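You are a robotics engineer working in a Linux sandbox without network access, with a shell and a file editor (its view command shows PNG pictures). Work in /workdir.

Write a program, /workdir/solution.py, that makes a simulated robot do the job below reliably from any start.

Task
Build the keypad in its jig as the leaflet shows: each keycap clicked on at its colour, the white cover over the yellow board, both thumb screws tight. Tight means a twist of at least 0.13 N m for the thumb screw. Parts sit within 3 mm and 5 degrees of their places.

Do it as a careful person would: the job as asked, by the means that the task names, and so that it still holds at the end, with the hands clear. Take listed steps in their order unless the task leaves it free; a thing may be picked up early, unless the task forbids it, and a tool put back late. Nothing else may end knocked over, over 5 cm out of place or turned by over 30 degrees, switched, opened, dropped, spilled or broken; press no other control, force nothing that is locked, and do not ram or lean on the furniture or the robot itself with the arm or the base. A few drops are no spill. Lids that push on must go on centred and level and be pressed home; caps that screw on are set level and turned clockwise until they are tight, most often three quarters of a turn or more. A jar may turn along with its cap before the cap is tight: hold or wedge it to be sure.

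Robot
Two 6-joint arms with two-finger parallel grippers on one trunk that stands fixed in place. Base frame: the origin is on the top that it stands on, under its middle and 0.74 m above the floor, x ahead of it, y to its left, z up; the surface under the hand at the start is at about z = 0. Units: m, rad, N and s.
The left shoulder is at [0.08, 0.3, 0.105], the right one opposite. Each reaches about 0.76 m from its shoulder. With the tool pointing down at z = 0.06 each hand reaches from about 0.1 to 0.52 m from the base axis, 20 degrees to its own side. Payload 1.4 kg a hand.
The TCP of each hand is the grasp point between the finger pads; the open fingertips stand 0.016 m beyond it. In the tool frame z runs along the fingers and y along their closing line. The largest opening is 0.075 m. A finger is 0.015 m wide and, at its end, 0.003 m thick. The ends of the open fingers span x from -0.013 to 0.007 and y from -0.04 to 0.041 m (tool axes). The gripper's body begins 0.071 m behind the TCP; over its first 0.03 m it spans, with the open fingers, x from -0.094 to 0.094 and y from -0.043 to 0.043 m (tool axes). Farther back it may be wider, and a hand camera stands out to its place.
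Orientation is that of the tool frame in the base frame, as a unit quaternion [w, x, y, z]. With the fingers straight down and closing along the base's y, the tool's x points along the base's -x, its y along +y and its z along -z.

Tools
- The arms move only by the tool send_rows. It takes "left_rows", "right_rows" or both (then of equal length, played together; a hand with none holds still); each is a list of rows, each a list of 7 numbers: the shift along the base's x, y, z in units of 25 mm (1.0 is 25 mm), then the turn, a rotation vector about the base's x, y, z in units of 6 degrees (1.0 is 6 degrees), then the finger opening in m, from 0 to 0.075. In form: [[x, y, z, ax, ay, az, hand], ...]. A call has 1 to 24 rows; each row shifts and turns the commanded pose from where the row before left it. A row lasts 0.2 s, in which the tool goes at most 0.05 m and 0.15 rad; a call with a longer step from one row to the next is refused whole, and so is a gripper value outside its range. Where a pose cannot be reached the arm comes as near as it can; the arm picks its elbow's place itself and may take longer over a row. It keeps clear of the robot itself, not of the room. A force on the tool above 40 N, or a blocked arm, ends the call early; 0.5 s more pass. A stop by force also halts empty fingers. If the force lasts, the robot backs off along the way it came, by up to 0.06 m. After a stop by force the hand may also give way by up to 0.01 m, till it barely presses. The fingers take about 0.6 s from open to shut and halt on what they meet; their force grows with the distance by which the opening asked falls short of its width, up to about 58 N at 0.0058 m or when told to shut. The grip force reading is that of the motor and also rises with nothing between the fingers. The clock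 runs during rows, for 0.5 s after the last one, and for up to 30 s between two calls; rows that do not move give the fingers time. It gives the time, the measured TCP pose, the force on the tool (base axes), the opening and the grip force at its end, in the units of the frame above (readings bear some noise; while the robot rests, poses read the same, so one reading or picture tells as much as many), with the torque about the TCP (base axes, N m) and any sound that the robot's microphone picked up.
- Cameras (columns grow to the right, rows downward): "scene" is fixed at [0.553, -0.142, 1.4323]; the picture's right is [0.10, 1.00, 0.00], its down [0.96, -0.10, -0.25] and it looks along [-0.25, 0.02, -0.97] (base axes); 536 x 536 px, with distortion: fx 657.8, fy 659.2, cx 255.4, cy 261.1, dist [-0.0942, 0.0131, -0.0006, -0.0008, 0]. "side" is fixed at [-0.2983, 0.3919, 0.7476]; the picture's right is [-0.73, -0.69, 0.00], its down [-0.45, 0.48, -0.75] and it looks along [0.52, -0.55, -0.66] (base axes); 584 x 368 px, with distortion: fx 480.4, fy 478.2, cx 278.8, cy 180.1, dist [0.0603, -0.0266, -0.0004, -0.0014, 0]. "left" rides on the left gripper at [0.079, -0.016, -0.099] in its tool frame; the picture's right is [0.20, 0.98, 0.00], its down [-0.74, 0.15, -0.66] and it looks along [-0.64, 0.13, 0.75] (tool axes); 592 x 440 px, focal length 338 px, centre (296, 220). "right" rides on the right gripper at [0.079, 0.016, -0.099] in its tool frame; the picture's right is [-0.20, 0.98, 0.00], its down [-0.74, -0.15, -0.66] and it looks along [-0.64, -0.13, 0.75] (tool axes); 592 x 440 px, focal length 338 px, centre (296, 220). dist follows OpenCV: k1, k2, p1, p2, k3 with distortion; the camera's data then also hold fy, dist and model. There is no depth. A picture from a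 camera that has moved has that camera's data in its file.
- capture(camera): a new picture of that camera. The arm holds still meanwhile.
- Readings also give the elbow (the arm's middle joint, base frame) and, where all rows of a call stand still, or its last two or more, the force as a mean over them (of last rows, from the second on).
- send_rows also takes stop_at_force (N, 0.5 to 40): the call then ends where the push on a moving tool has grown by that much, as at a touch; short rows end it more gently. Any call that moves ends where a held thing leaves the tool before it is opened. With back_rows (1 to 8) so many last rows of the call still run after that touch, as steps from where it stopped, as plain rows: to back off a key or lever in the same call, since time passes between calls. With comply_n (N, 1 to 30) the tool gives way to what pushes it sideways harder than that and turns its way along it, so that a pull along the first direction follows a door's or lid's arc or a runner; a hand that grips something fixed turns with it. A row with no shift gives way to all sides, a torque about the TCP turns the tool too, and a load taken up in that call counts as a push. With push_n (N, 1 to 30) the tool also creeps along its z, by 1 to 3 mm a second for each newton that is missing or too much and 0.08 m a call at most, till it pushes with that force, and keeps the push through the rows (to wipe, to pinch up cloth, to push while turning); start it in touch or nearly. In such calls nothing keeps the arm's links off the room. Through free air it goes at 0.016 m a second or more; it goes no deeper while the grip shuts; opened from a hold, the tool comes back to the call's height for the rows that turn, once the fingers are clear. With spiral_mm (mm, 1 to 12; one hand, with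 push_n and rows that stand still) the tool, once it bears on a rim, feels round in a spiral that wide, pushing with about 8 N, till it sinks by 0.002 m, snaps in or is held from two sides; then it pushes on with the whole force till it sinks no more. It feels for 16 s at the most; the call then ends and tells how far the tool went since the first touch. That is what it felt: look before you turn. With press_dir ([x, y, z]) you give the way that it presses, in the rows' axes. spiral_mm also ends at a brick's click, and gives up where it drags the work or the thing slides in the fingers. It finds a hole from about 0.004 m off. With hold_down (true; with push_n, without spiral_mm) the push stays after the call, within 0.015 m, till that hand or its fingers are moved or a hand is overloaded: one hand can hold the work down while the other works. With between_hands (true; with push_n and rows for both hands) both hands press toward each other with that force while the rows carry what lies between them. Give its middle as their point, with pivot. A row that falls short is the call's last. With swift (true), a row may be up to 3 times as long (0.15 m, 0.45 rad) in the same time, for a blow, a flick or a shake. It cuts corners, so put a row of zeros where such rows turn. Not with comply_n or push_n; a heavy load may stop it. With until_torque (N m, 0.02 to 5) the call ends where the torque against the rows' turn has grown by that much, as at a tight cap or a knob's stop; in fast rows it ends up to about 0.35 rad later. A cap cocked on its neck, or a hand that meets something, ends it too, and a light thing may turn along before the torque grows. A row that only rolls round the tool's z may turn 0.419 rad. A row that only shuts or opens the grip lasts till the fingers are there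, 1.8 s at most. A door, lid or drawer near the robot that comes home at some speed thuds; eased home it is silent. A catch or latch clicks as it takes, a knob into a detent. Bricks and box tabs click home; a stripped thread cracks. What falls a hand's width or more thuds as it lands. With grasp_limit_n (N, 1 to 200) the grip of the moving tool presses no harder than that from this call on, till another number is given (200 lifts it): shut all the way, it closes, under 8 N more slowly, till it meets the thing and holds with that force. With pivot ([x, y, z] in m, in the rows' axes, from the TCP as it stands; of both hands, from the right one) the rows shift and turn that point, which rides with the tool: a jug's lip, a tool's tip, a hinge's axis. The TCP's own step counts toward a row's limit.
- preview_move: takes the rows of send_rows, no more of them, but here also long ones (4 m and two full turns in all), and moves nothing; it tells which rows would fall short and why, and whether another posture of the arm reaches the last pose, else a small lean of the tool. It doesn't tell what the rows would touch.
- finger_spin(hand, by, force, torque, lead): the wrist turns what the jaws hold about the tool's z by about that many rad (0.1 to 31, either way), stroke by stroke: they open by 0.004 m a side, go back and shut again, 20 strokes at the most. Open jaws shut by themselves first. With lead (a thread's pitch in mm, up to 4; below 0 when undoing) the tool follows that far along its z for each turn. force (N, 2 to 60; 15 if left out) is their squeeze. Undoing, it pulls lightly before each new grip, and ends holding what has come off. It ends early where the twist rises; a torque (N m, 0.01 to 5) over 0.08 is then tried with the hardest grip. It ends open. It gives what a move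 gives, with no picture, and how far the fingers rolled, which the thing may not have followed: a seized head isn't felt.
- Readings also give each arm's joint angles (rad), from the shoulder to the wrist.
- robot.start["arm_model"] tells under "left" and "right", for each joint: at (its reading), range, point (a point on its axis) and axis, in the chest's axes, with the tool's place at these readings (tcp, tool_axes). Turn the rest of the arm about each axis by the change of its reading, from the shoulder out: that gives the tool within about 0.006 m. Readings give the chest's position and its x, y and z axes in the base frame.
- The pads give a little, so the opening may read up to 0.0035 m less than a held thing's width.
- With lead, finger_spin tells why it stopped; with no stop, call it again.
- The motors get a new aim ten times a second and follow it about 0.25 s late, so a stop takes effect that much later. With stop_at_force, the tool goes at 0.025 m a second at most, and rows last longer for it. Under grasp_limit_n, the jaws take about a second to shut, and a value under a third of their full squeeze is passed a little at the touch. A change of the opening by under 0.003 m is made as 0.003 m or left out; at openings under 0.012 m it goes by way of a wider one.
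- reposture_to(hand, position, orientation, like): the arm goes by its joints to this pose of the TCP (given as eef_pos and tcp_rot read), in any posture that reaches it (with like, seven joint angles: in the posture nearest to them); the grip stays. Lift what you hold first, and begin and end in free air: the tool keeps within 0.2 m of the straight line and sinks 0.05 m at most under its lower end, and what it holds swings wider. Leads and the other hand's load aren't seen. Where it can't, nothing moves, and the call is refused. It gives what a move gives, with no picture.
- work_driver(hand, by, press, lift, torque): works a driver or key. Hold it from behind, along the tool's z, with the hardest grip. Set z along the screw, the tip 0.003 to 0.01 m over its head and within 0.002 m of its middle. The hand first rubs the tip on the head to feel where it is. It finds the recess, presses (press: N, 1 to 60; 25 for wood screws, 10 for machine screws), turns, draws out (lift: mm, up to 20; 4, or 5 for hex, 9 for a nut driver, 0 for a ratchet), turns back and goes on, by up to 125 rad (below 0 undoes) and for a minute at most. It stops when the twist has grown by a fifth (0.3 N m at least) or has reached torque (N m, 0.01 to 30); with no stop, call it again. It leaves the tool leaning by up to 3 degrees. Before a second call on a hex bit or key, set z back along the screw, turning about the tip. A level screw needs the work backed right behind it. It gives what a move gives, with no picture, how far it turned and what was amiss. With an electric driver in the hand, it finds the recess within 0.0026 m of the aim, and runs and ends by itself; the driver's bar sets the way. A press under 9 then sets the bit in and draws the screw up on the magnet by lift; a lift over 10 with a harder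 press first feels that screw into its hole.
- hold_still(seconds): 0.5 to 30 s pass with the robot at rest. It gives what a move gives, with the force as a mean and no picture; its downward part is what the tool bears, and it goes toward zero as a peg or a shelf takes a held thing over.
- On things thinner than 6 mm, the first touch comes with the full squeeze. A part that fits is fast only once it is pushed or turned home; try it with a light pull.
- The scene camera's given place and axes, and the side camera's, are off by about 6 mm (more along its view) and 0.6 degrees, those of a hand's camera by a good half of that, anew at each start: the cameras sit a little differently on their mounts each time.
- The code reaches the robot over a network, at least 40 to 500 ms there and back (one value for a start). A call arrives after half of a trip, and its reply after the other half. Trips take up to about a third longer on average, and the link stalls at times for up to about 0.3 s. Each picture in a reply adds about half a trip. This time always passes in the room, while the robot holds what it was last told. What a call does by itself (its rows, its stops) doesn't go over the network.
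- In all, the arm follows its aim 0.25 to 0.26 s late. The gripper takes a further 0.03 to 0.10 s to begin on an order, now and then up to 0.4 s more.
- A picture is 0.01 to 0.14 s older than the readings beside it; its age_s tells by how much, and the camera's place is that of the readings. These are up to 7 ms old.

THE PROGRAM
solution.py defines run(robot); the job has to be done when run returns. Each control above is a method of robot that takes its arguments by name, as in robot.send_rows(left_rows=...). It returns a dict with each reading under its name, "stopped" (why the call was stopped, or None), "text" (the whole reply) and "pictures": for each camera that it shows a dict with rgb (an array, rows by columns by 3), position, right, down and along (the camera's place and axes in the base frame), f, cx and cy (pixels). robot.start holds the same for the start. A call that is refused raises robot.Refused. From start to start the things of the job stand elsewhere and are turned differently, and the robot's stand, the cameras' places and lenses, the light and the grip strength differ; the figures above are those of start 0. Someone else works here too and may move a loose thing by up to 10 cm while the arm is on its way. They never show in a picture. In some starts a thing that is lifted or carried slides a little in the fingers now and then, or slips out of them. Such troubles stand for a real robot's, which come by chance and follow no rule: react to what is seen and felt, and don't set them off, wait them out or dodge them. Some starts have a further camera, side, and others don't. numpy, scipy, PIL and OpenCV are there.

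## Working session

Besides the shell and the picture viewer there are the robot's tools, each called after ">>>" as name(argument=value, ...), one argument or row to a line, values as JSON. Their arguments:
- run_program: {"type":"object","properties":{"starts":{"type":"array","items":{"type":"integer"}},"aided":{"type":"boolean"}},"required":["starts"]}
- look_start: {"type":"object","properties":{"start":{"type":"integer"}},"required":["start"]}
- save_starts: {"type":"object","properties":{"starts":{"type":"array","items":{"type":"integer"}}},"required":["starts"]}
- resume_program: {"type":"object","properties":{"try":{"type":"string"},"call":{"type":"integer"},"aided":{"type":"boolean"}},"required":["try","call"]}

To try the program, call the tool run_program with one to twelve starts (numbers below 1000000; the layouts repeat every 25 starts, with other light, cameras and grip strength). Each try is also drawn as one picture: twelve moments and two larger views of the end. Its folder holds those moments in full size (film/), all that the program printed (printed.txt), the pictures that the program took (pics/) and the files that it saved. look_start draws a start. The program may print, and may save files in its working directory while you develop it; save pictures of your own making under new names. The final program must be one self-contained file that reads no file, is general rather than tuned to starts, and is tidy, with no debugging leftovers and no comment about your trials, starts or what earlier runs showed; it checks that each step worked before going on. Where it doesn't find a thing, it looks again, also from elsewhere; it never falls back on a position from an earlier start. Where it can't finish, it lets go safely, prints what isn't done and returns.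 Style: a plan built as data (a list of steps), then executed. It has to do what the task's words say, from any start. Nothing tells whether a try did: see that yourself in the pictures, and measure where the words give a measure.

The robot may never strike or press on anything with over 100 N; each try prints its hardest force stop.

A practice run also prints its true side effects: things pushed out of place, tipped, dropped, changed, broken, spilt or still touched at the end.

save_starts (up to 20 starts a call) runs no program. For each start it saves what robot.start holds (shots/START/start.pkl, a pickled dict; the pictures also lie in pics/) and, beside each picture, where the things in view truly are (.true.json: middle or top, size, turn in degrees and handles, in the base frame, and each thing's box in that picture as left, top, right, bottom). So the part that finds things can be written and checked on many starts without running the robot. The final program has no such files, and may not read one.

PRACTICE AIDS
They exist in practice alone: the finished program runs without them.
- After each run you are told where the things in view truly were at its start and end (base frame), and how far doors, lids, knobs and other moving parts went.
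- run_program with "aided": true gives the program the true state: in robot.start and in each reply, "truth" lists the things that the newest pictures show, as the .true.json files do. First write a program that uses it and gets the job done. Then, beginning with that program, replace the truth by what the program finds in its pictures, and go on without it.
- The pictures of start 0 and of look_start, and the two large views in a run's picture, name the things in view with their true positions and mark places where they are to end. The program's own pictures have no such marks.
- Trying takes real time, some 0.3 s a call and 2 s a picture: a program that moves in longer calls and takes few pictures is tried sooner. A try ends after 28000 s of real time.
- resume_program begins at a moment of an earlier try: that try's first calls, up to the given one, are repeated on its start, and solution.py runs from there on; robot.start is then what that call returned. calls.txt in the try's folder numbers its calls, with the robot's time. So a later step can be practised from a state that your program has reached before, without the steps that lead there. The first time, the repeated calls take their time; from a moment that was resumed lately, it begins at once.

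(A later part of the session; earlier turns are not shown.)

```bash
cd /workdir; cat src/00_head.py src/10_*.py src/20_*.py 2>/dev/null | head -700
```

```text
from collections import Counter
from contextlib import suppress
from dataclasses import dataclass
from functools import lru_cache
from itertools import islice, product

import cv2
import numpy as np
from scipy.linalg import block_diag
from scipy.spatial import ConvexHull
from scipy.spatial.transform import Rotation

# ---------------------------------------------------------------- geometry

MM = 0.001
UP = np.array([0.0, 0.0, 1.0])
norm = np.linalg.norm


def unit(v):
    return v / norm(v, axis=-1, keepdims=True)


def turn(vector):
    return Rotation.from_rotvec(vector).as_matrix()


def turn_of(matrix):
    return Rotation.from_matrix(matrix).as_rotvec()


def pose(position=(0, 0, 0), rotation=None):
    T = np.eye(4)
    T[:3, 3] = position
    if rotation is not None:
        T[:3, :3] = rotation
    return T


def flat(x, y, yaw=0.0, z=0.0):
    """The pose of something that lies level."""
    return pose((x, y, z), turn(UP * yaw))


def inverse(T):
    return pose(-T[:3, :3].T @ T[:3, 3], T[:3, :3].T)


def apply(T, points):
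    return np.asarray(points) @ T[:3, :3].T + T[:3, 3]


def heading(T):
    return np.arctan2(T[1, 0], T[0, 0])


def tilt(T):
    return np.arccos(np.clip(T[2, 2], -1, 1))


def wrap(angle):
    return (angle + np.pi) % (2 * np.pi) - np.pi


def nudged(T, step):
    """T shifted and turned about its own origin by a six-vector in the parent's axes."""
    return pose(T[:3, 3] + step[:3], turn(step[3:]) @ T[:3, :3])


def difference(A, B):
    """The six-vector that nudges B into A."""
    return np.r_[A[:3, 3] - B[:3, 3], turn_of(A[:3, :3] @ B[:3, :3].T)]


def shifted(T, offset):
    return pose(T[:3, 3] + offset, T[:3, :3])


def doubt(across, up, tilting, turning):
    """The standard deviations of a pose, from mm and degrees."""
    return np.r_[np.array([across, across, up]) * MM, np.radians([tilting, tilting, turning])]


def both(rotation):
    """A rotation that acts on six-vectors."""
    return np.kron(np.eye(2), rotation)


def lever(offset):
    """What a nudge of a body does at a point of it that lies so far away."""
    matrix = np.eye(6)
    matrix[:3, 3:] = np.cross(offset, np.eye(3))
    return matrix


# ---------------------------------------------------------------- shapes

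COLOURS = dict(
    wood=(192, 163, 132), plate=(125, 125, 125), guide=(55, 85, 145), stop=(180, 48, 42),
    case=(72, 72, 76), floor=(55, 55, 59), brass=(170, 125, 35), hole=(45, 38, 32),
    yellow=(210, 162, 20), white=(222, 218, 212), steel=(135, 130, 126), stem=(205, 198, 182),
    red=(190, 50, 45), green=(48, 135, 65), blue=(48, 85, 175), orange=(222, 115, 38),
    black=(40, 38, 38), mint=(60, 160, 90), finger=(48, 45, 42), paper=(215, 206, 185),
    mirror=(192, 163, 132), metal=(135, 130, 126))
GLARE = dict(yellow=(235, 228, 215), steel=(240, 238, 235), metal=(205, 202, 196))
PALETTES = np.array([list({**COLOURS, **shiny}.values()) for shiny in ({}, GLARE, dict(metal=(66, 64, 60)))], float)
MATERIAL = {name: i for i, name in enumerate(COLOURS)}
SLABS = unit(np.array([(np.cos(a), np.sin(a), 0) for a in np.arange(8) * np.pi / 4]
                      + [UP, -UP, (0, 265, 96.5), (0, -265, 96.5)]))


def box(x, y, length, width, low, high, corner=0.0):
    """The corners of an upright block, with its vertical edges rounded."""
    steps = np.radians([0, 45, 90] if corner else [45])
    outline = [(x + sx * (length / 2 - corner + corner * np.cos(a)), y + sy * (width / 2 - corner + corner * np.sin(a)))
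               for sx in (-1, 1) for sy in (-1, 1) for a in steps]
    return np.array([(u, v, z) for u, v in outline for z in (low, high)])


def lathe(x, y, *rings, sides=20):
    """The corners of an upright round body, from its (diameter, height) rings."""
    angles = np.arange(sides) * 2 * np.pi / sides
    return np.array([(x + d / 2 * np.cos(a), y + d / 2 * np.sin(a), z) for d, z in rings for a in angles])


class Shape:
    """Convex solids, given as (corners in mm, material), with sample points along their edges."""

    def __init__(self, solids, spacing=2.5):
        solids = self.solids = list(solids)
        self.planes, self.balls, self.materials = [], [], []
        self.corners = np.vstack([corners for corners, _ in solids]) * MM
        self.radius, self.span = norm(self.corners, axis=1).max(), norm(self.corners[:, :2], axis=1).max()
        self.bounds = np.array([(corners * MM @ SLABS.T).max(0) for corners, _ in solids if np.ptp(corners[:, 2]) > 0.3])
        ends, share, normals, first = [], [], [], 0
        for corners, material in solids:
            hull = ConvexHull(corners * MM)
            middle = corners.mean(0) * MM
            self.planes.append(np.unique(hull.equations.round(7), axis=0))
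            self.balls.append((middle, norm(corners * MM - middle, axis=1).max()))
            self.materials.append(MATERIAL[material])
            thin = np.ptp(corners[:, 2]) < 0.3
            for face, others in enumerate(hull.neighbors):
                for k, other in enumerate(others):
                    a, b = hull.equations[face, :3], hull.equations[other, :3]
                    if other < face or a @ b > 0.9999 or (thin and max(a[2], b[2]) < 0.9):
                        continue
                    i, j = np.delete(hull.simplices[face], k)
                    count = max(1, round(norm(corners[i] - corners[j]) / spacing))
                    for t in (np.arange(count) + 0.5) / count:
                        ends.append((first + i, first + j))
                        share.append(t)
                        normals.append((a, b))
            first += len(corners)
        self.palettes = PALETTES[[0] + [n for n in (1, 2) if (PALETTES[n] != PALETTES[0])[self.materials].any()]]
        self.ends, self.share, self.normals = np.array(ends), np.array(share)[:, None], np.array(normals)
        a, b = self.corners[self.ends[:, 0]], self.corners[self.ends[:, 1]]
        self.points, self.tangents = a + (b - a) * self.share, unit(b - a)
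        self.sharp = (self.normals[:, 0] * self.normals[:, 1]).sum(1) < 0.6

    def distance(self, points):
        """A lower bound of how far each point is from the shape."""
        reach = points @ SLABS.T
        gaps = (reach - self.bounds.max(0)).max(1)
        near = gaps < 0.03
        gaps[near] = (reach[near, None] - self.bounds).max(2).min(1)
        return gaps

    def cast(self, eye, rays):
        """Distance, material (-1 for none) and normal of what each unit ray meets first."""
        depth, material, normal = np.full(len(rays), np.inf), np.full(len(rays), -1), np.tile(UP, (len(rays), 1))
        for planes, (middle, radius), paint in zip(self.planes, self.balls, self.materials):
            near = np.flatnonzero((middle - eye) @ (middle - eye) - (rays @ (middle - eye)) ** 2 <= radius ** 2)
            if not len(near):
                continue
            slope = rays[near] @ planes[:, :3].T
            reach = -(planes[:, :3] @ eye + planes[:, 3]) / np.where(slope == 0, 1e-12, slope)
            entry = np.where(slope < 0, reach, -np.inf)
            face, enter = entry.argmax(1), entry.max(1)
            hit = (enter < np.where(slope < 0, np.inf, reach).min(1)) & (enter > 0) & (enter < depth[near])
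            near = near[hit]
            depth[near], material[near], normal[near] = enter[hit], paint, planes[face[hit], :3]
        return depth, material, normal
```

```bash
cd /workdir; cat src/30_vision.py src/40_kinematics.py src/50_parts.py
```

```text
# ---------------------------------------------------------------- pictures

OPPONENT = np.array([[0.17, 0.22, 0.11], [0.8, -0.8, 0.0], [0.35, 0.35, -0.7]])


def tone(rgb):
    """Brightness and two hues; differences of it do not depend on the light's strength or cast."""
    return np.log(rgb + 14.0) @ OPPONENT.T


def likeness(seen, expected):
    return 2 * (seen * expected).sum(-1) / ((seen ** 2).sum(-1) + (expected ** 2).sum(-1) + 1e-9)


class View:
    """A picture with its lens and its camera's pose."""

    def __init__(self, picture):
        self.rgb = np.ascontiguousarray(picture["rgb"], np.uint8)
        axes = np.array([picture["right"], picture["down"], picture["along"]], float).T
        self.T = pose(picture["position"], Rotation.from_matrix(axes).as_matrix())
        self.focal = np.array([picture["f"], picture.get("fy", picture["f"])])
        self.centre = np.array([picture["cx"], picture["cy"]]) - 0.5
        self.dist = np.array(picture.get("dist", np.zeros(5)), float)
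        self.free = np.zeros(self.rgb.shape[:2], np.uint8)
        self.free[3:-3, 3:-3] = 1

    def pixels(self, points):
        """Where points, given in the camera's axes, show."""
        xy = np.clip(points[..., :2] / np.maximum(points[..., 2:], 1e-3), -9, 9)
        if self.dist.any():
            k1, k2, p1, p2, k3 = self.dist
            x, y, r2 = xy[..., 0], xy[..., 1], np.minimum((xy ** 2).sum(-1), 2.5)
            gain = 1 + r2 * (k1 + r2 * (k2 + r2 * k3))
            xy = np.stack([x * gain + 2 * p1 * x * y + p2 * (r2 + 2 * x * x),
                           y * gain + p1 * (r2 + 2 * y * y) + 2 * p2 * x * y], -1)
        return xy * self.focal + self.centre

    def shows(self, pixels):
        u, v = np.moveaxis(np.rint(pixels).astype(int), -1, 0)
        return self.free[np.clip(v, 0, self.free.shape[0] - 1), np.clip(u, 0, self.free.shape[1] - 1)] > 0

    def sample(self, pixels):
        grid = pixels.reshape(len(pixels), -1, 2).astype(np.float32)
        colours = cv2.remap(self.rgb, grid, None, cv2.INTER_LINEAR, borderMode=cv2.BORDER_REPLICATE)
        return np.float32(colours).reshape(pixels.shape[:-1] + (3,))

    def tones(self):
        return cv2.transform(cv2.log(np.float32(cv2.GaussianBlur(self.rgb, (0, 0), 1.1)) + 14), OPPONENT)

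    def hide(self, points):
        """Leave out the part of the picture that these points, in the camera's axes, span."""
        if (points[:, 2] > 0).any():
            outline = cv2.convexHull(self.pixels(points).round().astype(np.int32))
            cv2.fillConvexPoly(self.free, outline, 0)
            cv2.polylines(self.free, [outline], True, 0, 6)


def render(scene, rays, palettes=PALETTES[:1]):
    """Depth and the possible tones along rays, in a scene of (shape, pose in the camera's axes) on the table."""
    depth, paint, light = np.full(len(rays), np.inf), np.full(len(rays), MATERIAL["wood"]), np.ones(len(rays))
    behind = paint.copy()
    for shape, T in scene:
        near = np.flatnonzero(norm(np.cross(rays, T[:3, 3]), axis=1) <= shape.radius)
        if len(near):
            far, material, normal = shape.cast(inverse(T)[:3, 3], rays[near] @ T[:3, :3])
            first = far < depth[near]
            near = near[first]
            depth[near], paint[near], light[near] = far[first], material[first], 0.62 + 0.38 * normal[first, 2].clip(0)
            behind = np.where(paint == MATERIAL["mirror"], behind, paint)
    mirror = paint == MATERIAL["mirror"]  # It shows what lies behind it, or else the table.
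    colours = np.concatenate([palettes[:, each] for each in (behind, paint)[:1 + mirror.any()]])
    return depth, tone(colours * np.where(mirror, 0.85, light)[:, None])


class Outline:
    """The edges that a shape at a pose (in the camera's axes) should show, with their changes of colour."""

    def __init__(self, view, shape, T, others=(), gap=1.5, most=600):
        self.view, eye = view, inverse(T)[:3, 3]
        facing = ((eye - shape.points)[:, None] * shape.normals).sum(-1) > 0
        seen = apply(T, shape.points)
        index = np.flatnonzero(((facing[:, 0] != facing[:, 1]) | (facing.all(1) & shape.sharp))
                               & (seen[:, 2] > 0.02) & view.shows(view.pixels(seen)))
        index = index[np.random.default_rng(0).permutation(len(index))[:3 * most]]
        rays, far = unit(seen[index]), norm(seen[index], axis=1)
        across = np.cross(rays, shape.tangents[index] @ T[:3, :3].T)
        side = across / (norm(across, axis=1, keepdims=True) + 1e-9) * gap / view.focal[0]
        depth, tones = render([*others, (shape, T)], np.vstack([rays, unit(rays + side), unit(rays - side)]),
                              shape.palettes)
        (own, *beside), (_, one, other) = np.split(depth, 3), np.split(tones, 3, axis=1)
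        keep = np.flatnonzero((own > far - 0.0004) & (np.minimum(*beside) > far - 0.012)
                              & (norm(one - other, axis=2)[0] > 0.12) & (norm(across, axis=1) > 0.25))[:most]
        self.changes = (one - other)[:, keep, None]
        self.strength = norm(self.changes[0, :, 0], axis=1)
        self.points, self.tangents = shape.points[index[keep]], shape.tangents[index[keep]]
        self.side = (side * far[:, None])[keep] @ T[:3, :3]

    def project(self, T):
        """The pixels of the edge points and the normals of the edges there."""
        at, ahead, beside = (self.view.pixels(apply(T, self.points + d)) for d in (0, self.tangents * 1e-4, self.side))
        normal = unit((ahead - at)[:, ::-1] * [1, -1] + 1e-12)
        return at, normal * np.sign(((beside - at) * normal).sum(1))[:, None]

    def search(self, T, reach):
        """For each point: how far along its normal the picture has such an edge, and how alike that is."""
        at, normal = self.project(T)
        steps, rows = np.arange(-reach - 2, reach + 3), np.arange(len(at))
        line = at[:, None] + steps[:, None] * normal[:, None]
        along = (normal[:, ::-1] * [1, -1])[:, None]
        profile = sum(self.view.sample(line + k * along) for k in (-0.8, 0.8)) / 2
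        ahead, behind = (profile[:, 3:-1] + profile[:, 4:]) / 2, (profile[:, 1:-3] + profile[:, :-4]) / 2
        alike = likeness(tone(ahead) - tone(behind), self.changes)
        weights = (self.changes @ OPPONENT) / ((ahead + behind) / 2 + 14)
        slope = profile[:, 2:] - profile[:, :-2]
        before, here, after = ((s * weights).sum(-1) for s in (slope[:, :-2], slope[:, 1:-1], slope[:, 2:]))
        alike *= (here >= before) & (here > after) & (here > 0) & self.view.shows(line[:, 2:-2])
        best = (alike.max(0) * np.exp(-0.5 * (steps[2:-2] / reach) ** 2)).argmax(1)
        chosen = alike[:, rows, best].argmax(0), rows, best
        alike, before, here, after = alike[chosen], before[chosen], here[chosen], after[chosen]
        offset = steps[2:-2][best] + np.clip(0.5 * (before - after) / np.minimum(before - 2 * here + after, -1e-9), -1, 1)
        return at, normal, offset, np.where(alike > 0.3, alike, 0)

    def gradient(self, T, normal):
        """How a nudge of the pose moves each point along its normal, in pixels."""
        points = apply(T, self.points)
        pull = normal * self.view.focal / points[:, 2:]
        pull = np.c_[pull, -(pull * points[:, :2]).sum(1) / points[:, 2]]
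        return np.c_[pull, np.cross(points - T[:3, 3], pull)]


@dataclass
class Fit:
    T: np.ndarray
    information: np.ndarray
    score: float = 0.0
    count: int = 0
    sought: int = 0


def fit(view, shape, T, prior, others=(), reaches=(8, 5, 3, 2, 2), expected=None):
    """Refine a shape's pose in the camera's axes; the score is the share of its edges that are found."""
    expected = T if expected is None else expected
    for n, reach in enumerate(reaches):
        if n in (0, len(reaches) - 2):
            outline = Outline(view, shape, T, others)
        if len(outline.points) < 8:
            return Fit(T, np.zeros((6, 6)))
        _, normal, offset, alike = outline.search(T, reach)
        J, step = outline.gradient(T, normal), np.zeros(6)
        trust = alike * np.minimum(outline.strength / 0.5, 1) * min(1.0, 150 / len(alike)) / 0.6 ** 2
        for scale in (reach / 1.5, reach / 2.5, reach / 3.5, reach / 3.5):
            weight = trust / (1 + ((offset - J @ step) / scale) ** 2) ** 2
            information = J.T @ (J * weight[:, None])
            step = np.linalg.solve(information + prior, J.T @ (weight * offset) + prior @ difference(expected, T))
        T = nudged(T, step)
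    found = (alike > 0) & (abs(offset - J @ step) < 1.0)
    strength = np.minimum(outline.strength, 0.6)
    return Fit(T, information, float(strength @ found / strength.sum()), int(found.sum()), len(found))


def best_shifts(view, shape, T, reach, others=()):
    """Slide the shape's outline over the picture: the pose where it matches best, and how well."""
    outline = Outline(view, shape, T, others, gap=2.0, most=160)
    if len(outline.points) < 8:
        return T, 0.0
    tones, (at, normal) = view.tones(), outline.project(T)
    steps = np.arange(-reach, reach + 1, 2.0)
    shifts = np.stack(np.meshgrid(steps, steps), -1).reshape(-1, 2)
    grid = (at[:, None] + shifts).astype(np.float32)
    one, other = (cv2.remap(tones, grid + np.float32(k * normal[:, None]), None, cv2.INTER_LINEAR,
                            borderMode=cv2.BORDER_REPLICATE) for k in (2.5, -2.5))
    alike = likeness(one - other, np.float32(outline.changes)).max(0).clip(0) ** 2
    score = np.where(view.shows(grid), alike, 0.1).mean(0)
    best = (score * (1 - 0.15 * (shifts ** 2).sum(1) / reach ** 2)).argmax()
    middle = apply(T, outline.points).mean(0)
    goal = middle + np.r_[shifts[best] / view.focal * middle[2], 0]
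    return pose(rotation=turn(np.cross(unit(middle), unit(goal)))) @ T, float(score[best])


# ---------------------------------------------------------------- arm kinematics

SIDES = dict(left=1, right=-1)
AXES = np.eye(3)[[2, 1, 1, 1, 0, 2]]
LINKS = np.array([(0.02, 0, 0), (0, 0, 0.264), (-0.06, 0, 0.245), (0, 0, 0.074), (0, 0, 0), (0.044, 0, 0.1663)])
LIMITS = np.array([(-2.58, 2.58), (-1.53, 2.05), (0.5, 3.05), (-1.535, 1.535), (-1.53, 1.53), (-2.059, 2.059)])
FOREARM, KINK = np.hypot(*LINKS[2, ::2]), np.arctan2(*LINKS[2, ::2])
DOWN = np.diag([-1.0, 1.0, -1.0])


def shoulder(side):
    return np.array([0.06, 0.3 * SIDES[side], 0.105])


def link_frames(side, joints, flaws=None):
    """The poses at the six joints and, last, of the tool; each can have a small flaw, in its own axes."""
    frames, T = [], pose(shoulder(side))
    for n, rotation in enumerate(turn(AXES * joints[:, None])):
        frames.append(T if flaws is None else T @ flaws[n])
        T = frames[-1] @ pose(rotation @ LINKS[n], rotation)
    return frames + [T if flaws is None else T @ flaws[6]]


def posture_of(side, T):
    """Tool poses as swing, radius of the wrist, height of the tool, pitch, sideways lean and roll."""
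    x, y, _ = np.moveaxis(T[..., :3, 3] - T[..., :3, :3] @ LINKS[5] - shoulder(side), -1, 0)
    T, radius = np.moveaxis(T, (-2, -1), (0, 1)), np.hypot(x, y)
    out, across = (x * T[0, :3] + y * T[1, :3]) / radius, (x * T[1, :3] - y * T[0, :3]) / radius
    return np.array([np.arctan2(y, x), radius, T[2, 3], np.arctan2(out[2], T[2, 2]) % (2 * np.pi),
                     -np.arcsin(np.clip(across[2], -1, 1)), np.arctan2(across[0], across[1])])


def pose_of(side, posture):
    swing, radius, height, pitch, lean, roll = posture
    rotation = Rotation.from_euler("ZYX", (swing, pitch, lean)).as_matrix() @ turn(UP * roll)
    x, y, _ = shoulder(side) + radius * np.array([np.cos(swing), np.sin(swing), 0]) + rotation @ LINKS[5]
    return pose((x, y, height), rotation)


def joints_for(side, T):
    """The joint angles that put the tool at T; where it is too far, the elbow is past its limit."""
    swing, radius, height, pitch, lean, roll = posture_of(side, T)
    r = radius - LINKS[0, 0] - LINKS[3, 2] * np.sin(pitch)
    z = height - T[..., 2, :3] @ LINKS[5] - shoulder(side)[2] - LINKS[3, 2] * np.cos(pitch)
    upper = LINKS[1, 2]
    bend = np.arccos(np.clip((r * r + z * z - upper ** 2 - FOREARM ** 2) / (2 * upper * FOREARM), -1, 1))
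    lift = np.arctan2(r, z) - np.arctan2(FOREARM * np.sin(bend), upper + FOREARM * np.cos(bend))
    return np.stack([swing, lift, bend - KINK, pitch - lift - bend + KINK, lean, roll], -1)


def slack(joints):
    """How far the joints are from their nearest limit, in rad."""
    return np.minimum(joints - LIMITS[:, 0], LIMITS[:, 1] - joints).min(-1)


# ---------------------------------------------------------------- the parts, in mm, with +x toward the cable gland

KEY_COLOURS = ("red", "green", "blue", "orange", "black")
KEYS = [(colour, -74 + 32 * n, y) for n, colour in enumerate(KEY_COLOURS) for y in (-12.5, 12.5)]
ENDS = (-1, 1)


def guide(middle, length, face, top, across=False):
    """A chamfered block of the jig, whose inner face is that far from the jig's middle."""
    profile = [(0, 8), (0, top - 2), (2.6, top), (9.8, top), (9.8, 8)]
    corners = np.array([(middle + end * length / 2, face + np.sign(face) * u, z) for end in ENDS for u, z in profile])
    return corners[:, [1, 0, 2]] if across else corners


def mark(x, y, diameter, z, sides=20):
    return lathe(x, y, (diameter, z), (diameter, z + 0.02), sides=sides), "hole"


def jig_solids():
    yield box(0, 0, 300, 99.6, 0, 8), "plate"
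    yield guide(0, 49.8, -123, 17.6, across=True), "stop"
    for end in ENDS:
        yield guide(18 * end, 13.8, 123, 15.8, across=True), "guide"
        for side in ENDS:
            yield guide(95.2 * end, 29.8, 28.9 * side, 15.8), "guide"


def case_solids():
    yield box(0, 0, 244, 56, 0, 2.5, 4), "floor"
    for end in ENDS:
        yield box(0, 26.5 * end, 238, 3, 0, 12), "case"
        yield box(120.5 * end, 0, 3, 50, 0, 12), "case"
        yield box(116.5 * end, 0, 4.3, 47.6, 2, 17), "case"
        yield lathe(106 * end, 0, (12, 2), (12, 30.4)), "case"
        yield lathe(106 * end, 0, (12, 30.4), (12, 30.5)), "brass"
        yield mark(106 * end, 0, 5.2, 30.5, 12)
        for x in (-88, 0, 88):
            yield lathe(x, 14.5 * end, (8.8, 2), (8.8, 18), sides=16), "case"


def board_solids():
    yield box(0, 0, 190, 46, 0, 1.6), "yellow"
    yield box(76, 2.9, 8.8, 26, 1.6, 11.4), "mint"
    for end in ENDS:
        yield mark(88 * end, -14.1, 4.0, 1.6, 12)
    for colour, x, y in KEYS:
        yield box(x, y, 21.2, 18, 1.6, 1.62, 1.5), colour
        yield box(x, y, 11.9, 11.9, 1.6, 5.35), "black"
        yield box(x, y, 11.9, 11.9, 5.35, 5.4), "steel"
        yield lathe(x, y, (4, 5.4), (4, 8.9), (2.5, 10.4), sides=8), "stem"


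def cover_solids():
    yield box(0, 0, 244, 56, 0, 23, 4), "white"
    for end in ENDS:
        yield mark(106 * end, 0, 6.7, 23, 12)
    for colour, x, y in KEYS:
        yield mark(x, y, 16.7, 23)
    for colour, x, y in KEYS[::2]:
        yield box(x, 0, 21.8, 3, 23, 23.02), colour


def cap_solids(colour):
    yield lathe(0, 0, (15, 0), (15, 14.5), (14.2, 15.6), (12.5, 16), sides=28), colour


def screw_solids():
    yield lathe(0, 0, (5, 0), (5, 10), sides=8), "mirror"
    yield lathe(0, 0, (13.5, 10), (17.8, 13.5), (17.8, 24.5), (17, 25.9), sides=28), "mirror"
    yield lathe(0, 0, (17, 25.9), (17, 26), sides=28), "metal"


def block_solids():
    yield box(0, 0, 90, 36, 0, 14), "guide"


def rest_solids():
    yield box(0, 0, 170, 50, 0, 4), "case"
    for end in ENDS:
        yield box(62 * end, 0, 14, 54, 0, 13), "case"


def leaflet_solids():
    yield np.vstack([box(0, 0, 420, 193, 0, 1), box(0, 0, 420, 1, 264, 265)]), "paper"


def finger_solids(width):
    sections = [(5, -5.2, 0.3, 3.25, 16.2), (6, -26, 0.4, 6.9, -10), (6, -62, 4, 25.6, -55), (6, -90, 4, 33, -66)]
    for side in ENDS:
        rings = [[(x, side * (width / 2 + y), z) for x, y in ((near, gap), (near, back), (far, gap), (far, gap + 1.5))]
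                 for near, far, gap, back, z in sections]
        for ring, following in zip(rings, rings[1:]):
            yield np.array(ring + following), "finger"


@dataclass(eq=False)
class Kind:
    """A sort of thing: the height at which it shows, its width in the fingers and their tips' height on it."""
    name: str
    shape: Shape
    level: float = 0.008
    width: float = 0.0
    tips: float = 0.0
    round: bool = False


JIG = Kind("jig", Shape(jig_solids()))
LEAFLET = Kind("leaflet", Shape(leaflet_solids(), 6.0))
BLOCK = Kind("screw block", Shape(block_solids()))
REST = Kind("board rest", Shape(rest_solids()))
CASE = Kind("case", Shape(case_solids()), 0.008, 0.056, 0.004)
BOARD = Kind("board", Shape(board_solids()), 0.017, 0.046, -0.003)
COVER = Kind("cover", Shape(cover_solids()), 0.025, 0.056, 0.008)
SCREW = Kind("thumb screw", Shape(screw_solids(), 1.0), 0.025, 0.018, 0.015, True)
CAPS = {colour: Kind(colour + " keycap", Shape(cap_solids(colour), 1.0), 0.008, 0.015, 0.007, True) for colour in KEY_COLOURS}

# The robot's own bulk. The solids of an arm are listed by the joint in whose frame they are fixed.
FEET = [(0.06, -0.3, 0.085, 0.21), (0.06, 0.3, 0.085, 0.21), (0.0, 0.0, 0.1, 0.1)]
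POLE = [lathe(0, 0, (96, 0), (96, 36)), lathe(0, 0, (66, 36), (66, 118))] + [
    np.vstack([lathe(25 - 0.29 * z, 0, (36, z), sides=8) for z in (low, low + 70)]) for low in range(110, 750, 70)]
LINK_SOLIDS = {0: [box(0, 0, 76, 204, -105, -99), lathe(0, 0, (72, -105), (72, 32), sides=8)],
               2: [box(0, 0, 56, 60, -294, -40, 12), box(0, 0, 76, 84, -40, 40, 12)],
               3: [box(60, 0, 76, 84, -283, -205, 12), box(0, 0, 60, 84, -275, -205, 12), box(0, 0, 54, 64, -205, 32, 12)],
               4: [box(-31, 0, 122, 62, -30, 30, 8), box(0, 0, 60, 70, -74, -30, 8)],
               6: [lathe(-44, 0, (64, -136), (64, -95), sides=8), box(-40, 0, 100, 140, -95, -60),
                   box(35, 0, 60, 20, -112, -90), box(83, 0, 44, 74, -118, -82)]}
```

```bash
cd /workdir; cat src/60_arm.py src/70_world.py
```

```text
# ---------------------------------------------------------------- the cameras and the arms

FRICTION = np.array([1.5, 4.5, 2.5, 7.0, 7.5, 9.0]) * 0.001  # How far each joint trails its command.
OPEN = 0.075


class Trouble(Exception):
    """Something went wrong that another try may mend."""


class Refusal(Trouble):
    """A move that the robot cannot make; nothing has moved."""


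class FixedCamera:
    """A camera on a stand, whose true pose is a little off the given one."""

    doubt, mount = doubt(6, 10, 0.6, 0.6), np.eye(4)

    def __init__(self, robot, name, arms):
        self.robot, self.name, self.arms, self.error = robot, name, arms, np.zeros(6)
        self.given = View(robot.start["pictures"][name]).T

    def frames(self, joints):
        return [self.given @ nudged(np.eye(4), self.error)]

    def correct(self, step):
        self.error += step

    def capture(self):
        return self.view_of(self.robot.capture(camera=self.name)["pictures"][self.name])

    def view_of(self, picture):
        """The picture as a view in which the robot is masked."""
        view = View(picture)
        view.eye, view.joints = self, None
        parts = [apply(T, corners * MM) for arm in self.arms for n, T in enumerate(arm.frames(arm.joints))
                 for corners in LINK_SOLIDS.get(n, []) + [corners for corners, _ in finger_solids(arm.width / MM) if n == 6]]
        for corners in parts + [corners * MM for corners in POLE]:
            view.hide(apply(inverse(self.given), corners))
        return view


class Arm:
    """One arm. Its poses are true ones: the readings, corrected by the flaws that the pictures reveal."""

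    # Flaws at the base, at five joints, at the tool, and a last one that wanders as the arm moves.
    doubt = (np.array([(7, 7, 5, 1.1, 1.1, 1.6)] + [(0.3, 0.3, 0.3, 0.3, 1.5, 0.3)] * 3 + [
        (0.3, 0.3, 0.3, 1.5, 0.3, 0.3), (0.3, 0.3, 0.3, 0.3, 0.3, 1.5), (0.7, 0.7, 0.7, 0.25, 0.25, 0.25),
        (0.7, 0.7, 0.7, 0.2, 0.2, 0.2)]) * doubt(1, 1, 1, 1)).ravel()

    def __init__(self, robot, side):
        self.robot, self.side, self.error, self.sag = robot, side, np.zeros((8, 6)), np.zeros(6)
        self.held, self.heard = None, ""
        self.note(robot.start)
        self.aim, self.opening, self.last_seen = self.joints.copy(), min(self.width, OPEN), self.joints
        self.parked, self.away, self.refused = self.joints, False, []
        self.mount = inverse(self.reading) @ View(robot.start["pictures"][side]).T

    def note(self, reply):
        w, *xyz = reply[self.side + "_tcp_rot"]
        self.reading = pose(reply[self.side + "_eef_pos"], Rotation.from_quat([*xyz, w]).as_matrix())
        self.joints = joints_for(self.side, self.reading)
        self.width, self.force = reply[self.side + "_width"], np.array(reply[self.side + "_ft_force"])
        self.reply, self.heard = reply, self.heard + (reply.get("heard") or "")

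    def frames(self, joints):
        flaws = [pose(shift, rotation) for shift, rotation in zip(self.error[:, :3], turn(self.error[:, 3:]))]
        frames = link_frames(self.side, joints, flaws)
        return frames + [frames[-1] @ flaws[-1]]

    def correct(self, step):
        self.error += step.reshape(-1, 6)

    @property
    def T(self):
        return self.frames(self.joints)[-1]

    def joints_at(self, T, rounds=4):
        """The joint readings at which the tool truly is at T."""
        nominal = T
        for _ in range(rounds):
            joints = joints_for(self.side, nominal)
            nominal = nudged(link_frames(self.side, joints)[-1], difference(T, self.frames(joints)[-1]))
        return joints_for(self.side, nominal)

    def slack(self, joints):
        """How far both these readings and the joints that truly go with them are from the limits."""
        return min(slack(joints), slack(joints_for(self.side, self.frames(joints)[-1])))

    def calibrate(self, picture):
        """Find from the open fingers where the camera truly sits; tells how well they matched."""
        view, fingers, given = View(picture), Shape(finger_solids(self.width / MM), 1.0), inverse(self.mount)
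        view.free[300:] = 0
        rough = pose(best_shifts(view, fingers, given, 30)[0][:3, 3], given[:3, :3])
        found = fit(view, fingers, rough, np.diag(doubt(5, 5, 0.25, 0.25) ** -2), (), (12, 10, 8, 6, 4, 3, 2), given)
        if found.score > 0.7:
            self.mount = inverse(found.T)
        return found.score

    def capture(self):
        return self.view_of(self.robot.capture(camera=self.side)["pictures"][self.side])

    def view_of(self, picture):
        """The picture as a view in which the hand itself is masked."""
        view = View(picture)
        view.eye, view.joints = self, self.joints
        for corners in [corners for corners, _ in finger_solids(self.width / MM)] + [box(-40, 0, 100, 150, -90, -63)]:
            view.hide(apply(inverse(self.mount), corners * MM))
        return view

    def rows(self, poses, short=True):
        """The rows that take the commanded pose through these nominal poses."""
        rows = []
        for before, T in zip([link_frames(self.side, self.aim)[-1], *poses], poses):
            step = difference(T, before)
            parts = int(max(norm(step[:3]) / 0.0495, norm(step[3:]) / 0.149)) + 1 if short else 1
            rows += [[*(step[:3] / parts / 0.025), *(np.degrees(step[3:]) / parts / 6), self.opening]] * parts
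        return rows

    def play(self, poses, still=1, **options):
        """Send the commanded pose through these nominal poses; tells why it stopped early, if it did."""
        rows = self.rows(poses) + [[0.0] * 6 + [self.opening]] * still
        self.aim = joints_for(self.side, poses[-1]) if poses else self.aim
        for first in range(0, len(rows), 24):
            self.note(self.robot.send_rows(**{self.side + "_rows": rows[first:first + 24]}, **options))
            stopped = self.reply["stopped"]
            if stopped:
                self.relax()
                break
        if self.held and not self.grips(self.held.kind):
            raise Trouble(f"the {self.held.kind.name} slipped out of the fingers")
        return stopped

    def relax(self):
        """Have the commanded pose be the measured one."""
        self.aim, reply = self.joints, self.reply
        if "commanded pose is now the measured one" not in reply["text"]:
            with suppress(self.robot.Refused):
                self.note(self.robot.reposture_to(hand=self.side, position=reply[self.side + "_eef_pos"],
                                                  orientation=reply[self.side + "_tcp_rot"],
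                                                  like=reply[self.side + "_joint angles"]))

    def grips(self, kind):
        return -0.004 < self.width - kind.width < 0.0015

    def accepts(self, stops):
        """Whether the robot itself finds these joint readings in reach, one after the other."""
        parts = 24 // len(stops)
        poses = [link_frames(self.side, a + (b - a) * (n + 1) / parts)[-1]
                 for a, b in zip([self.aim, *stops], stops) for n in range(parts)]
        return "every row is in reach" in self.robot.preview_move(**{self.side + "_rows": self.rows(poses, False)})["text"]

    def line(self, start, goal, speed, straight=True):
        """The poses to command so that the joints, which trail them, go from start to goal."""
        if slack(goal) < 0:
            raise Trouble(f"the {self.side} arm is at the end of its reach")
        lead = self.sag + FRICTION * np.clip((goal - self.joints) / 0.003, -1, 1)
        return path(self.side, start + lead, goal + lead, speed, straight)

    def go(self, joints, speed=1.0, straight=False):
        """Go to these joint readings through free air."""
        stopped = self.play(self.line(self.joints, joints, speed, straight))
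        if stopped:
            raise Trouble(f"the {self.side} arm stopped: {stopped}")
        self.sag += 0.3 * np.clip(joints - self.joints, -0.005, 0.005)

    def move(self, T, speed=0.3):
        self.go(self.joints_at(T), speed, True)

    def lower(self, start, goal, force, speed):
        """Go on the line between two poses, the first of them near, until the tool meets that force; tells if it did."""
        return bool(self.play(self.line(self.joints_at(start), self.joints_at(goal), speed), stop_at_force=force))

    def centred(self, T, angle):
        """The pose from which a roll by that angle keeps the tool nearest to T; the readings' axis is not the true one."""
        reading = link_frames(self.side, self.joints_at(T))[-1]
        passed = [self.frames(joints_for(self.side, reading @ flat(0, 0, part)))[-1][:3, 3] for part in np.linspace(0, angle, 5)]
        return shifted(T, T[:3, 3] - np.mean(passed, 0))

    def spin(self, angle):
        """One clockwise stroke on a screw's head, which ends with open fingers; tells why it stopped early, if it did."""
        self.note(self.robot.finger_spin(hand=self.side, by=float(angle), force=30, torque=0.2, lead=0.8))
        stopped = self.reply["stopped"]
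        self.relax()
        return stopped or ""

    def grip(self, opening):
        self.opening = opening
        self.play([], still=2)


def path(side, start, goal, speed=1.0, straight=False):
    """Poses between two sets of joint angles, a row apart, easing in and out: on a line, or as the joints turn."""
    first, last = (link_frames(side, joints)[-1] for joints in (start, goal))

    def at(share):
        return nudged(first, difference(last, first) * share) if straight else link_frames(side, start + (goal - start) * share)[-1]

    probes = [at(share) for share in np.linspace(0, 1, 7)]
    pieces = np.array([difference(B, A) for A, B in zip(probes, probes[1:])])
    rows = 6 * max(norm(pieces[:, :3], axis=1).max() / 0.045, norm(pieces[:, 3:], axis=1).max() / 0.14) / speed
    pace = np.ones(int(rows) + 2)
    pace[[0, -1]] = 0.5
    return [at(share) for share in np.cumsum(pace) / pace.sum()]


# ---------------------------------------------------------------- what is known of the table

class Thing:
    """A part: at pose T on the table, or at pose grip in the tool frame of its holder."""

    def __init__(self, kind, T, doubt):
        self.kind, self.T, self.doubt = kind, T, doubt
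        self.holder, self.grip, self.fitted, self.turned = None, None, False, 0.0

    def correct(self, step):
        self.T = nudged(self.T, step)

    @property
    def place(self):
        return self.holder.T @ self.grip if self.holder else self.T


def fit_noise(view, shape, T):
    """The covariance of a fit's errors that more edge points would not average out."""
    pixel = norm(T[:3, 3]) / view.focal[0]
    blur = 0.5 * pixel / shape.span
    return block_diag(np.eye(3) * (0.0001 + 0.3 * pixel) ** 2 + np.outer(T[:3, 3], T[:3, 3]) * blur ** 2,
                      np.eye(3) * (0.0015 + blur) ** 2)


class World:
    """One Kalman filter over the flaws of the arms and cameras and the poses of the things."""

    def __init__(self, eyes):
        self.cov, self.slots, self.things = np.zeros((0, 0)), {}, []
        for eye in eyes:
            self.enrol(eye)

    def enrol(self, member):
        self.slots[member] = np.arange(len(member.doubt)) + len(self.cov)
        self.cov = block_diag(self.cov, np.diag(member.doubt ** 2))

    def add(self, kind, T, doubt):
        thing = Thing(kind, T, doubt)
        self.enrol(thing)
        self.things.append(thing)
        return thing

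    def forget(self, thing):
        self.things.remove(thing)
        del self.slots[thing]
        kept = np.concatenate(list(self.slots.values()))
        self.cov = self.cov[np.ix_(kept, kept)]
        self.slots = {member: np.searchsorted(kept, slots) for member, slots in self.slots.items()}

    def of(self, kind):
        return [thing for thing in self.things if thing.kind is kind]

    def fade(self, slots, share, doubt):
        """Keep only a share of what was learnt about these states, and add doubt."""
        self.cov[slots] *= share
        self.cov[:, slots] *= share
        self.cov[slots, slots] += doubt ** 2

    def relocate(self, thing, T, doubt):
        thing.T = T
        self.fade(self.slots[thing], 0.0, doubt)

    def loosen(self, thing, doubt):
        self.fade(self.slots[thing], 1.0, doubt)

    def camera(self, view):
        return view.eye.frames(view.joints)[-1] @ view.eye.mount

    def scene(self, view, without=None):
        """The things as shapes in the camera's axes."""
        into = inverse(self.camera(view))
        return [(thing.kind.shape, inverse(view.eye.mount) @ thing.grip if thing.holder is view.eye else into @ thing.place)
                for thing in self.things if thing is not without]

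    def wander(self, view):
        arm = view.eye
        if view.joints is not None and view.joints is not arm.last_seen:
            share = np.exp(-0.05 - norm(view.joints - arm.last_seen) / 0.4)
            arm.error[-1] *= share
            self.fade(self.slots[arm][-6:], share, arm.doubt[-6:] * np.sqrt(1 - share ** 2))
            arm.last_seen = view.joints

    def match(self, view, thing, T, cov):
        """Fit the thing near pose T in the camera's axes, where cov tells how far off that may be."""
        shape, others, scale = thing.kind.shape, self.scene(view, thing), view.focal[0] / max(norm(T[:3, 3]), 0.1)
        sideways = np.eye(3) - np.outer(unit(T[:3, 3]), unit(T[:3, 3]))
        slide = np.sqrt(np.linalg.eigvalsh(sideways @ cov[:3, :3] @ sideways)[-1])
        reach = 2.5 * scale * np.hypot(slide, 0.5 * shape.radius * np.sqrt(np.trace(cov[3:, 3:])))
        rough = best_shifts(view, shape, T, int(min(reach, 50)), others)[0] if reach > 9 else T
        found = fit(view, shape, rough, np.linalg.inv(cov), others, (8, 5, 3, 2, 2) if reach > 5 else (5, 3, 2, 2), T)
        step = difference(found.T, T)
        if step @ np.linalg.solve(cov, step) > 36 or found.count < 12:
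            found.score = 0.0
        return found

    def observe(self, view, thing, least=0.5):
        """Correct all beliefs by where the view shows the thing, if it does; gives the fit."""
        self.wander(view)
        camera = self.camera(view)
        T, H = inverse(camera) @ thing.T, np.zeros((6, len(self.cov)))
        H[:, self.slots[thing]] = np.eye(6)
        H[:, self.slots[view.eye]] = -np.hstack([lever(thing.T[:3, 3] - F[:3, 3]) @ both(F[:3, :3])
                                                 for F in view.eye.frames(view.joints)])
        H = both(camera[:3, :3].T) @ H
        link = self.cov @ H.T
        cov = H @ link + fit_noise(view, thing.kind.shape, T)
        found = self.match(view, thing, T, cov)
        if found.score >= least:
            step = link @ np.linalg.solve(cov, difference(found.T, T))
            for member, slots in self.slots.items():
                member.correct(step[slots])
            self.cov -= link @ found.information @ np.linalg.solve(np.eye(6) + cov @ found.information, link.T)
            self.cov = (self.cov + self.cov.T) / 2
        return found

    def observe_held(self, view, thing, slip, least=0.5):
        """Correct the grip by where the view shows the held thing; slip is its doubt along, across and up the pads."""
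        into, up = inverse(view.eye.mount), unit(thing.grip[:3, 2] * (1, 0, 1))
        pads = into[:3, :3] @ np.array([np.cross((0, 1, 0), up), (0, 1, 0), up]).T
        axes = lever(into[:3, :3] @ (thing.grip[:3, 3] - (0, 0, 0.012))) @ both(pads) * slip
        T = into @ thing.grip
        cov = axes @ axes.T + fit_noise(view, thing.kind.shape, T)
        found = self.match(view, thing, T, cov)
        if found.score >= least:
            thing.grip = view.eye.mount @ nudged(T, axes @ axes.T @ np.linalg.solve(cov, difference(found.T, T)))
        return found
```

```bash
cd /workdir; cat src/72_search.py
```

```text
# ---------------------------------------------------------------- finding things on the table

CELL = 0.003
CELLS = np.stack(np.meshgrid(np.arange(-0.48, 0.75, CELL), np.arange(-0.81, 0.81, CELL), indexing="ij"), -1)
WOOD = tone(np.array(COLOURS["wood"]))


def closeness(hues, hue, width):
    return np.exp(-0.5 * (norm(hues - hue, axis=-1) / width) ** 2)


def table_hue(world, views):
    """The commonest warm hue that one camera shows just in front of the robot."""
    points, hues = np.mgrid[0.08:0.4:0.01, -0.4:0.4:0.01, 0:1].reshape(3, -1).T, []
    for view in views:
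        pixels = view.pixels(apply(inverse(world.camera(view)), points))
        hues.append(tone(view.sample(pixels))[view.shows(pixels), 1:])
    hues, hue = np.vstack(hues), WOOD[1:]
    for width in (0.12, 0.08, 0.06, 0.04, 0.03, 0.02, 0.02):
        hue = np.average(hues, 0, closeness(hues, hue, width) + 1e-12)
    return hue


def contrast(view):
    """The picture's tones, less those of the bare table nearby."""
    tones = view.tones()
    few, near = tones[::4, ::4], np.r_[0, view.eye.hue]
    for _ in range(3):
        bare = (closeness(few[..., 1:], near[..., 1:], 0.03) * view.free[::4, ::4] + 1e-9)[..., None]
        usual = np.r_[(few[..., :1] * bare).sum() / bare.sum(), view.eye.hue]
        near = (cv2.GaussianBlur(few * bare, (0, 0), 9) + 0.02 * usual) / (cv2.GaussianBlur(bare, (0, 0), 9)[..., None] + 0.02)
    return np.float32(tones - cv2.resize(near, tones.shape[1::-1]))


def slide(image, kernel):
    return cv2.filter2D(image, -1, kernel, borderType=cv2.BORDER_CONSTANT)


def detail(image):
    return image - cv2.GaussianBlur(image, (0, 0), 2.0, borderType=cv2.BORDER_CONSTANT)


def spun(image, degrees):
    return cv2.warpAffine(image, cv2.getRotationMatrix2D(((len(image) - 1) / 2,) * 2, degrees, 1), image.shape[:2])


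def peaks(scores, cells, most, apart):
    """The best places in score maps, given as (degrees, map), as (score, pose)."""
    best, angle = np.zeros(cells.shape[:2], np.float32), np.zeros(cells.shape[:2])
    for degrees, score in scores:
        angle[score > best] = np.radians(degrees)
        best = np.maximum(best, score)
    for _ in range(most):
        cell = np.unravel_index(best.argmax(), best.shape)
        yield float(best[cell]), flat(*cells[cell], angle[cell])
        best[norm(cells - cells[cell], axis=-1) < apart] = 0


def template(shape, palette, step, rim):
    """The contrast that the shape shows from above, and the cells that it and a rim of table cover."""
    size = step * int((shape.span + rim) / CELL / step + 1)
    steps = np.arange(-size, size + 1) * CELL
    points = np.stack(np.meshgrid(steps, steps, [0.0], indexing="ij"), -1).reshape(-1, 3)
    material = shape.cast(100 * UP, unit(points - 100 * UP))[1].reshape(len(steps), -1)
    tones = np.float32((tone(palette[material]) - WOOD) * (material >= 0)[..., None])
    around = np.float32(cv2.distanceTransform(np.uint8(material < 0), cv2.DIST_L2, 3) * CELL <= rim)
    return cv2.GaussianBlur(tones, (0, 0), 0.7 * step)[::step, ::step].copy(), around[::step, ::step].copy()


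class Overhead:
    """What some views show on a level plane, cell by cell, and where any of them sees the bare table."""

    def __init__(self, world, views, level, allowed=True):
        points = np.dstack([CELLS, np.full(CELLS.shape[:2], level)]).astype(np.float32)
        total, self.bare = np.zeros(CELLS.shape[:2] + (7,), np.float32), np.zeros(CELLS.shape[:2], np.float32)
        for view in views:
            camera = world.camera(view)
            seen = apply(inverse(camera).astype(np.float32), points)
            pixels, far = view.pixels(seen).astype(np.float32), norm(seen, axis=-1)
            shown = view.shows(pixels) & (seen[..., 2] > 0) & (camera[2, 3] > 0.3 * far)
            for leaflet in world.of(LEAFLET):
                into = inverse(leaflet.T) @ camera
                shown[shown] = LEAFLET.shape.cast(into[:3, 3], unit(seen[shown]) @ into[:3, :3].T)[1] < 0
            values, far = cv2.remap(contrast(view), pixels, None, cv2.INTER_LINEAR)[shown], far[shown, None]
            total[shown] += np.c_[values, values ** 2, far ** 0] * (view.focal[0] / 1000) ** 2 * camera[2, 3] ** 3 / far ** 5
            self.bare[shown] = np.maximum(self.bare[shown], closeness(values[:, 1:], 0, 0.035))
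        self.allowed = allowed & np.ones(self.bare.shape, bool)
        self.layers = total / (total[..., 6:] + 0.02) * self.allowed[..., None]
        for x, y, length, width in FEET:
            self.layers[(abs(CELLS - (x, y)) < (length / 2, width / 2)).all(-1)] = 0

    def table(self):
        """The corners of the table top, as far as it is seen."""
        solid = cv2.morphologyEx(np.uint8(self.bare > 0.5), cv2.MORPH_OPEN, np.ones((7, 7)))
        _, patches = cv2.connectedComponents(cv2.dilate(solid, np.ones((11, 11))))
        cells = CELLS[(patches == np.bincount(patches[solid > 0]).argmax()) & (solid > 0)]
        return cells[ConvexHull(cells).vertices]

    def leaflet(self, jig):
        """Where, near the jig, the leaflet's front foot best follows an edge of the bare table, as (score, pose)."""
        x, y = np.meshgrid(*[np.arange(-42, 43) * 2 * CELL] * 2, indexing="ij")
        inside, front = (abs(x) < 0.21) & (abs(y) < 0.0965), (abs(x) < 0.228) & (abs(y + 0.085) < 0.03)
        kernel = np.float32(sum(weight * part / part.sum() for weight, part in
                                ((1, front & ~inside), (-0.7, front & inside), (-0.5, inside))))
        beside = abs((CELLS - jig.T[:2, 3]) @ jig.T[:2, :2])
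        bare, near = cv2.pyrDown(np.maximum(self.bare, (beside < (0.155, 0.055)).all(-1))), norm(beside[::2, ::2], axis=-1) < 0.36
        scores = ((degrees, slide(bare, spun(kernel, degrees)) * near) for degrees in range(0, 360, 2))
        return next(peaks(scores, CELLS[::2, ::2], 1, 0.0))

    def places(self, kind):
        """Where it looks most like this kind of thing, as (likeness, pose)."""
        layers, step = (self.layers, 1) if kind.round else (cv2.pyrDown(self.layers), 2)
        looks = [template(kind.shape, palette, step, 0.006 if kind.round else 0.012) for palette in kind.shape.palettes]
        if kind is BOARD:  # Glare comes and goes on it; its fine pattern stays.
            pattern, looks = detail(layers[..., :3]), [(detail(tones), around) for tones, around in looks]
            layers = np.dstack([pattern, pattern ** 2, layers[..., 6]])
        care = np.float32([0.1 if len(looks) > 1 else 1, 1, 1])
        allowed = self.allowed & (cv2.blur(self.bare, (19, 19) if kind.round else (61, 61)) > (0.42 if kind.round else 0.15))

        def score(degrees, tones, around):
            expected = spun(tones, degrees)
            power = expected ** 2 @ care
            return degrees, 2 * sum(slide(layers[..., c], expected[..., c] * care[c]) for c in range(3)) / (
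                slide(layers[..., 3:6] @ care, spun(around, degrees)) + slide(layers[..., 6], 0.7 * power)
                + 0.3 * power.sum()) * allowed[::step, ::step]

        scores = (score(degrees, *look) for degrees in range(0, 1 if kind.round else 360, 5) for look in looks)
        return peaks(scores, CELLS[::step, ::step], 8 if kind.round else 6, max(0.02, 0.25 * kind.shape.radius))


def best_views(world, views, thing):
    """The views that show some of the thing, those that show it whole and large first."""
    def merit(view):
        points = apply(inverse(world.camera(view)) @ thing.T, thing.kind.shape.points[::5])
        share = (view.shows(view.pixels(points)) & (points[:, 2] > 0)).mean()
        return share ** 2 * np.sqrt(view.focal[0] / norm(points.mean(0))) * (share > 0.1)

    merits = {view: merit(view) for view in views}
    return sorted((view for view in views if merits[view] > 0), key=merits.get, reverse=True)


def evidence(world, views, thing):
    """How well the best views bear out that the thing is where it is believed to be; small things need a hand's camera."""
    views = [view for view in views if view.joints is not None or not thing.kind.round]
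    fits = (world.observe(view, thing, least=np.inf) for view in best_views(world, views, thing))
    scores = sorted(islice((found.score for found in fits if found.sought >= 12), 3), reverse=True)[:2]
    return float(np.mean(scores)) * (1.0 if len(scores) > 1 else 0.9) if scores else 0.0


def gland_evidence(world, views, T):
    """How much the spot where a case at T has its cable gland differs from the table on both sides of it."""
    spots = np.array([(x, y + side, 0.008) for side in (0, -0.013, 0.013) for x in (0.126, 0.129, 0.132) for y in (-0.002, 0, 0.002)])
    total, weights = 0.04, 0.5
    for view in views:
        points = apply(inverse(world.camera(view)) @ T, spots)
        pixels = view.pixels(points)
        clear = (view.shows(pixels) & (points[:, 2] > 0) & np.isinf(render(world.scene(view), unit(points))[0])).reshape(3, -1)
        tones = tone(view.sample(pixels)).reshape(3, -1, 3)
        gaps = [norm((tones[0, clear[0]] - np.median(tones[n, clear[n]], 0)) * (0.3, 1, 1), axis=1).sum() for n in (1, 2) if clear[n].any()]
        if gaps:
            sharpness = (view.focal[0] / norm(points[0]) / 1000) ** 2
            total, weights = total + sharpness * min(gaps), weights + sharpness * clear[0].sum()
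    return total / weights


def standing(world, kind, T):
    """The poses that a thing found at about T may have."""
    if kind is SCREW:
        holes = [block.T @ flat(0.022 * end, 0, 0, 0.004) for block in world.of(BLOCK) for end in ENDS]
        return [hole for hole in holes if norm(hole[:2, 3] - T[:2, 3]) < 0.016] or [T]
    return [T @ flat(0, 0, yaw, 0.013 * (kind is BOARD)) for yaw in ((0, np.pi) if kind in (JIG, BOARD, COVER) else (0,))]


def occupied(world, kind, T):
    """Whether a known thing is where one of this kind seems to be."""
    return any(thing.kind.shape.distance(apply(inverse(thing.T), T[None, :3, 3] * (1, 1, 0)) * (1, 1, 0) + 0.002 * UP)
               < 0.004 + 0.002 * kind.round + 0.006 * thing.kind.round for thing in world.things
               if not thing.holder and (kind, thing.kind) not in ((SCREW, BLOCK), (BOARD, REST)))


def search(world, views, wanted, allowed):
    """Add to the world those of the wanted kinds, one for each mention, that the views show in the allowed cells."""
    wanted, candidates, doubtful = list(wanted), [], []
    for level in sorted({kind.level for kind in wanted}):
        overhead = Overhead(world, views, level, allowed)
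        for kind in dict.fromkeys(kind for kind in wanted if kind.level == level):
            candidates += [(score, kind, T) for score, T in overhead.places(kind) if score > 0.25]
    candidates += [(0.8, SCREW, block.T @ flat(0.022 * end, 0)) for block in world.of(BLOCK) for end in ENDS]
    for queue, least in ((candidates, 0.75), (doubtful, 0.55)):
        for score, kind, T in sorted(queue, key=lambda candidate: -candidate[0] - (not candidate[1].round)):
            if kind not in wanted or occupied(world, kind, T):
                continue
            rough = doubt(4, 0.2, 0.05, 0.01) if kind.round else doubt(20 if kind is JIG else 7, 0.2, 0.05, 4)
            thing, tried = world.add(kind, T, rough), []
            for thing.T in standing(world, kind, T):
                tried.append((evidence(world, views, thing), thing.T))
            proof, thing.T = max(tried, key=lambda trial: trial[0])
            if proof < least:
                world.forget(thing)
                doubtful += [(proof, kind, T)] * (queue is candidates and proof >= 0.55)
                continue
            wanted.remove(kind)
            shown = best_views(world, views, thing)
            for view in shown:
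                world.observe(view, thing)
            if kind is CASE:
                thing.T = max(thing.T, thing.T @ flat(0, 0, np.pi), key=lambda T: gland_evidence(world, shown, T))
    return wanted


def within(corners, points):
    """How far points lie inside the convex outline of these corners."""
    planes = ConvexHull(corners).equations
    return -(points[..., :2] @ planes[:, :2].T + planes[:, 2]).max(-1)
```

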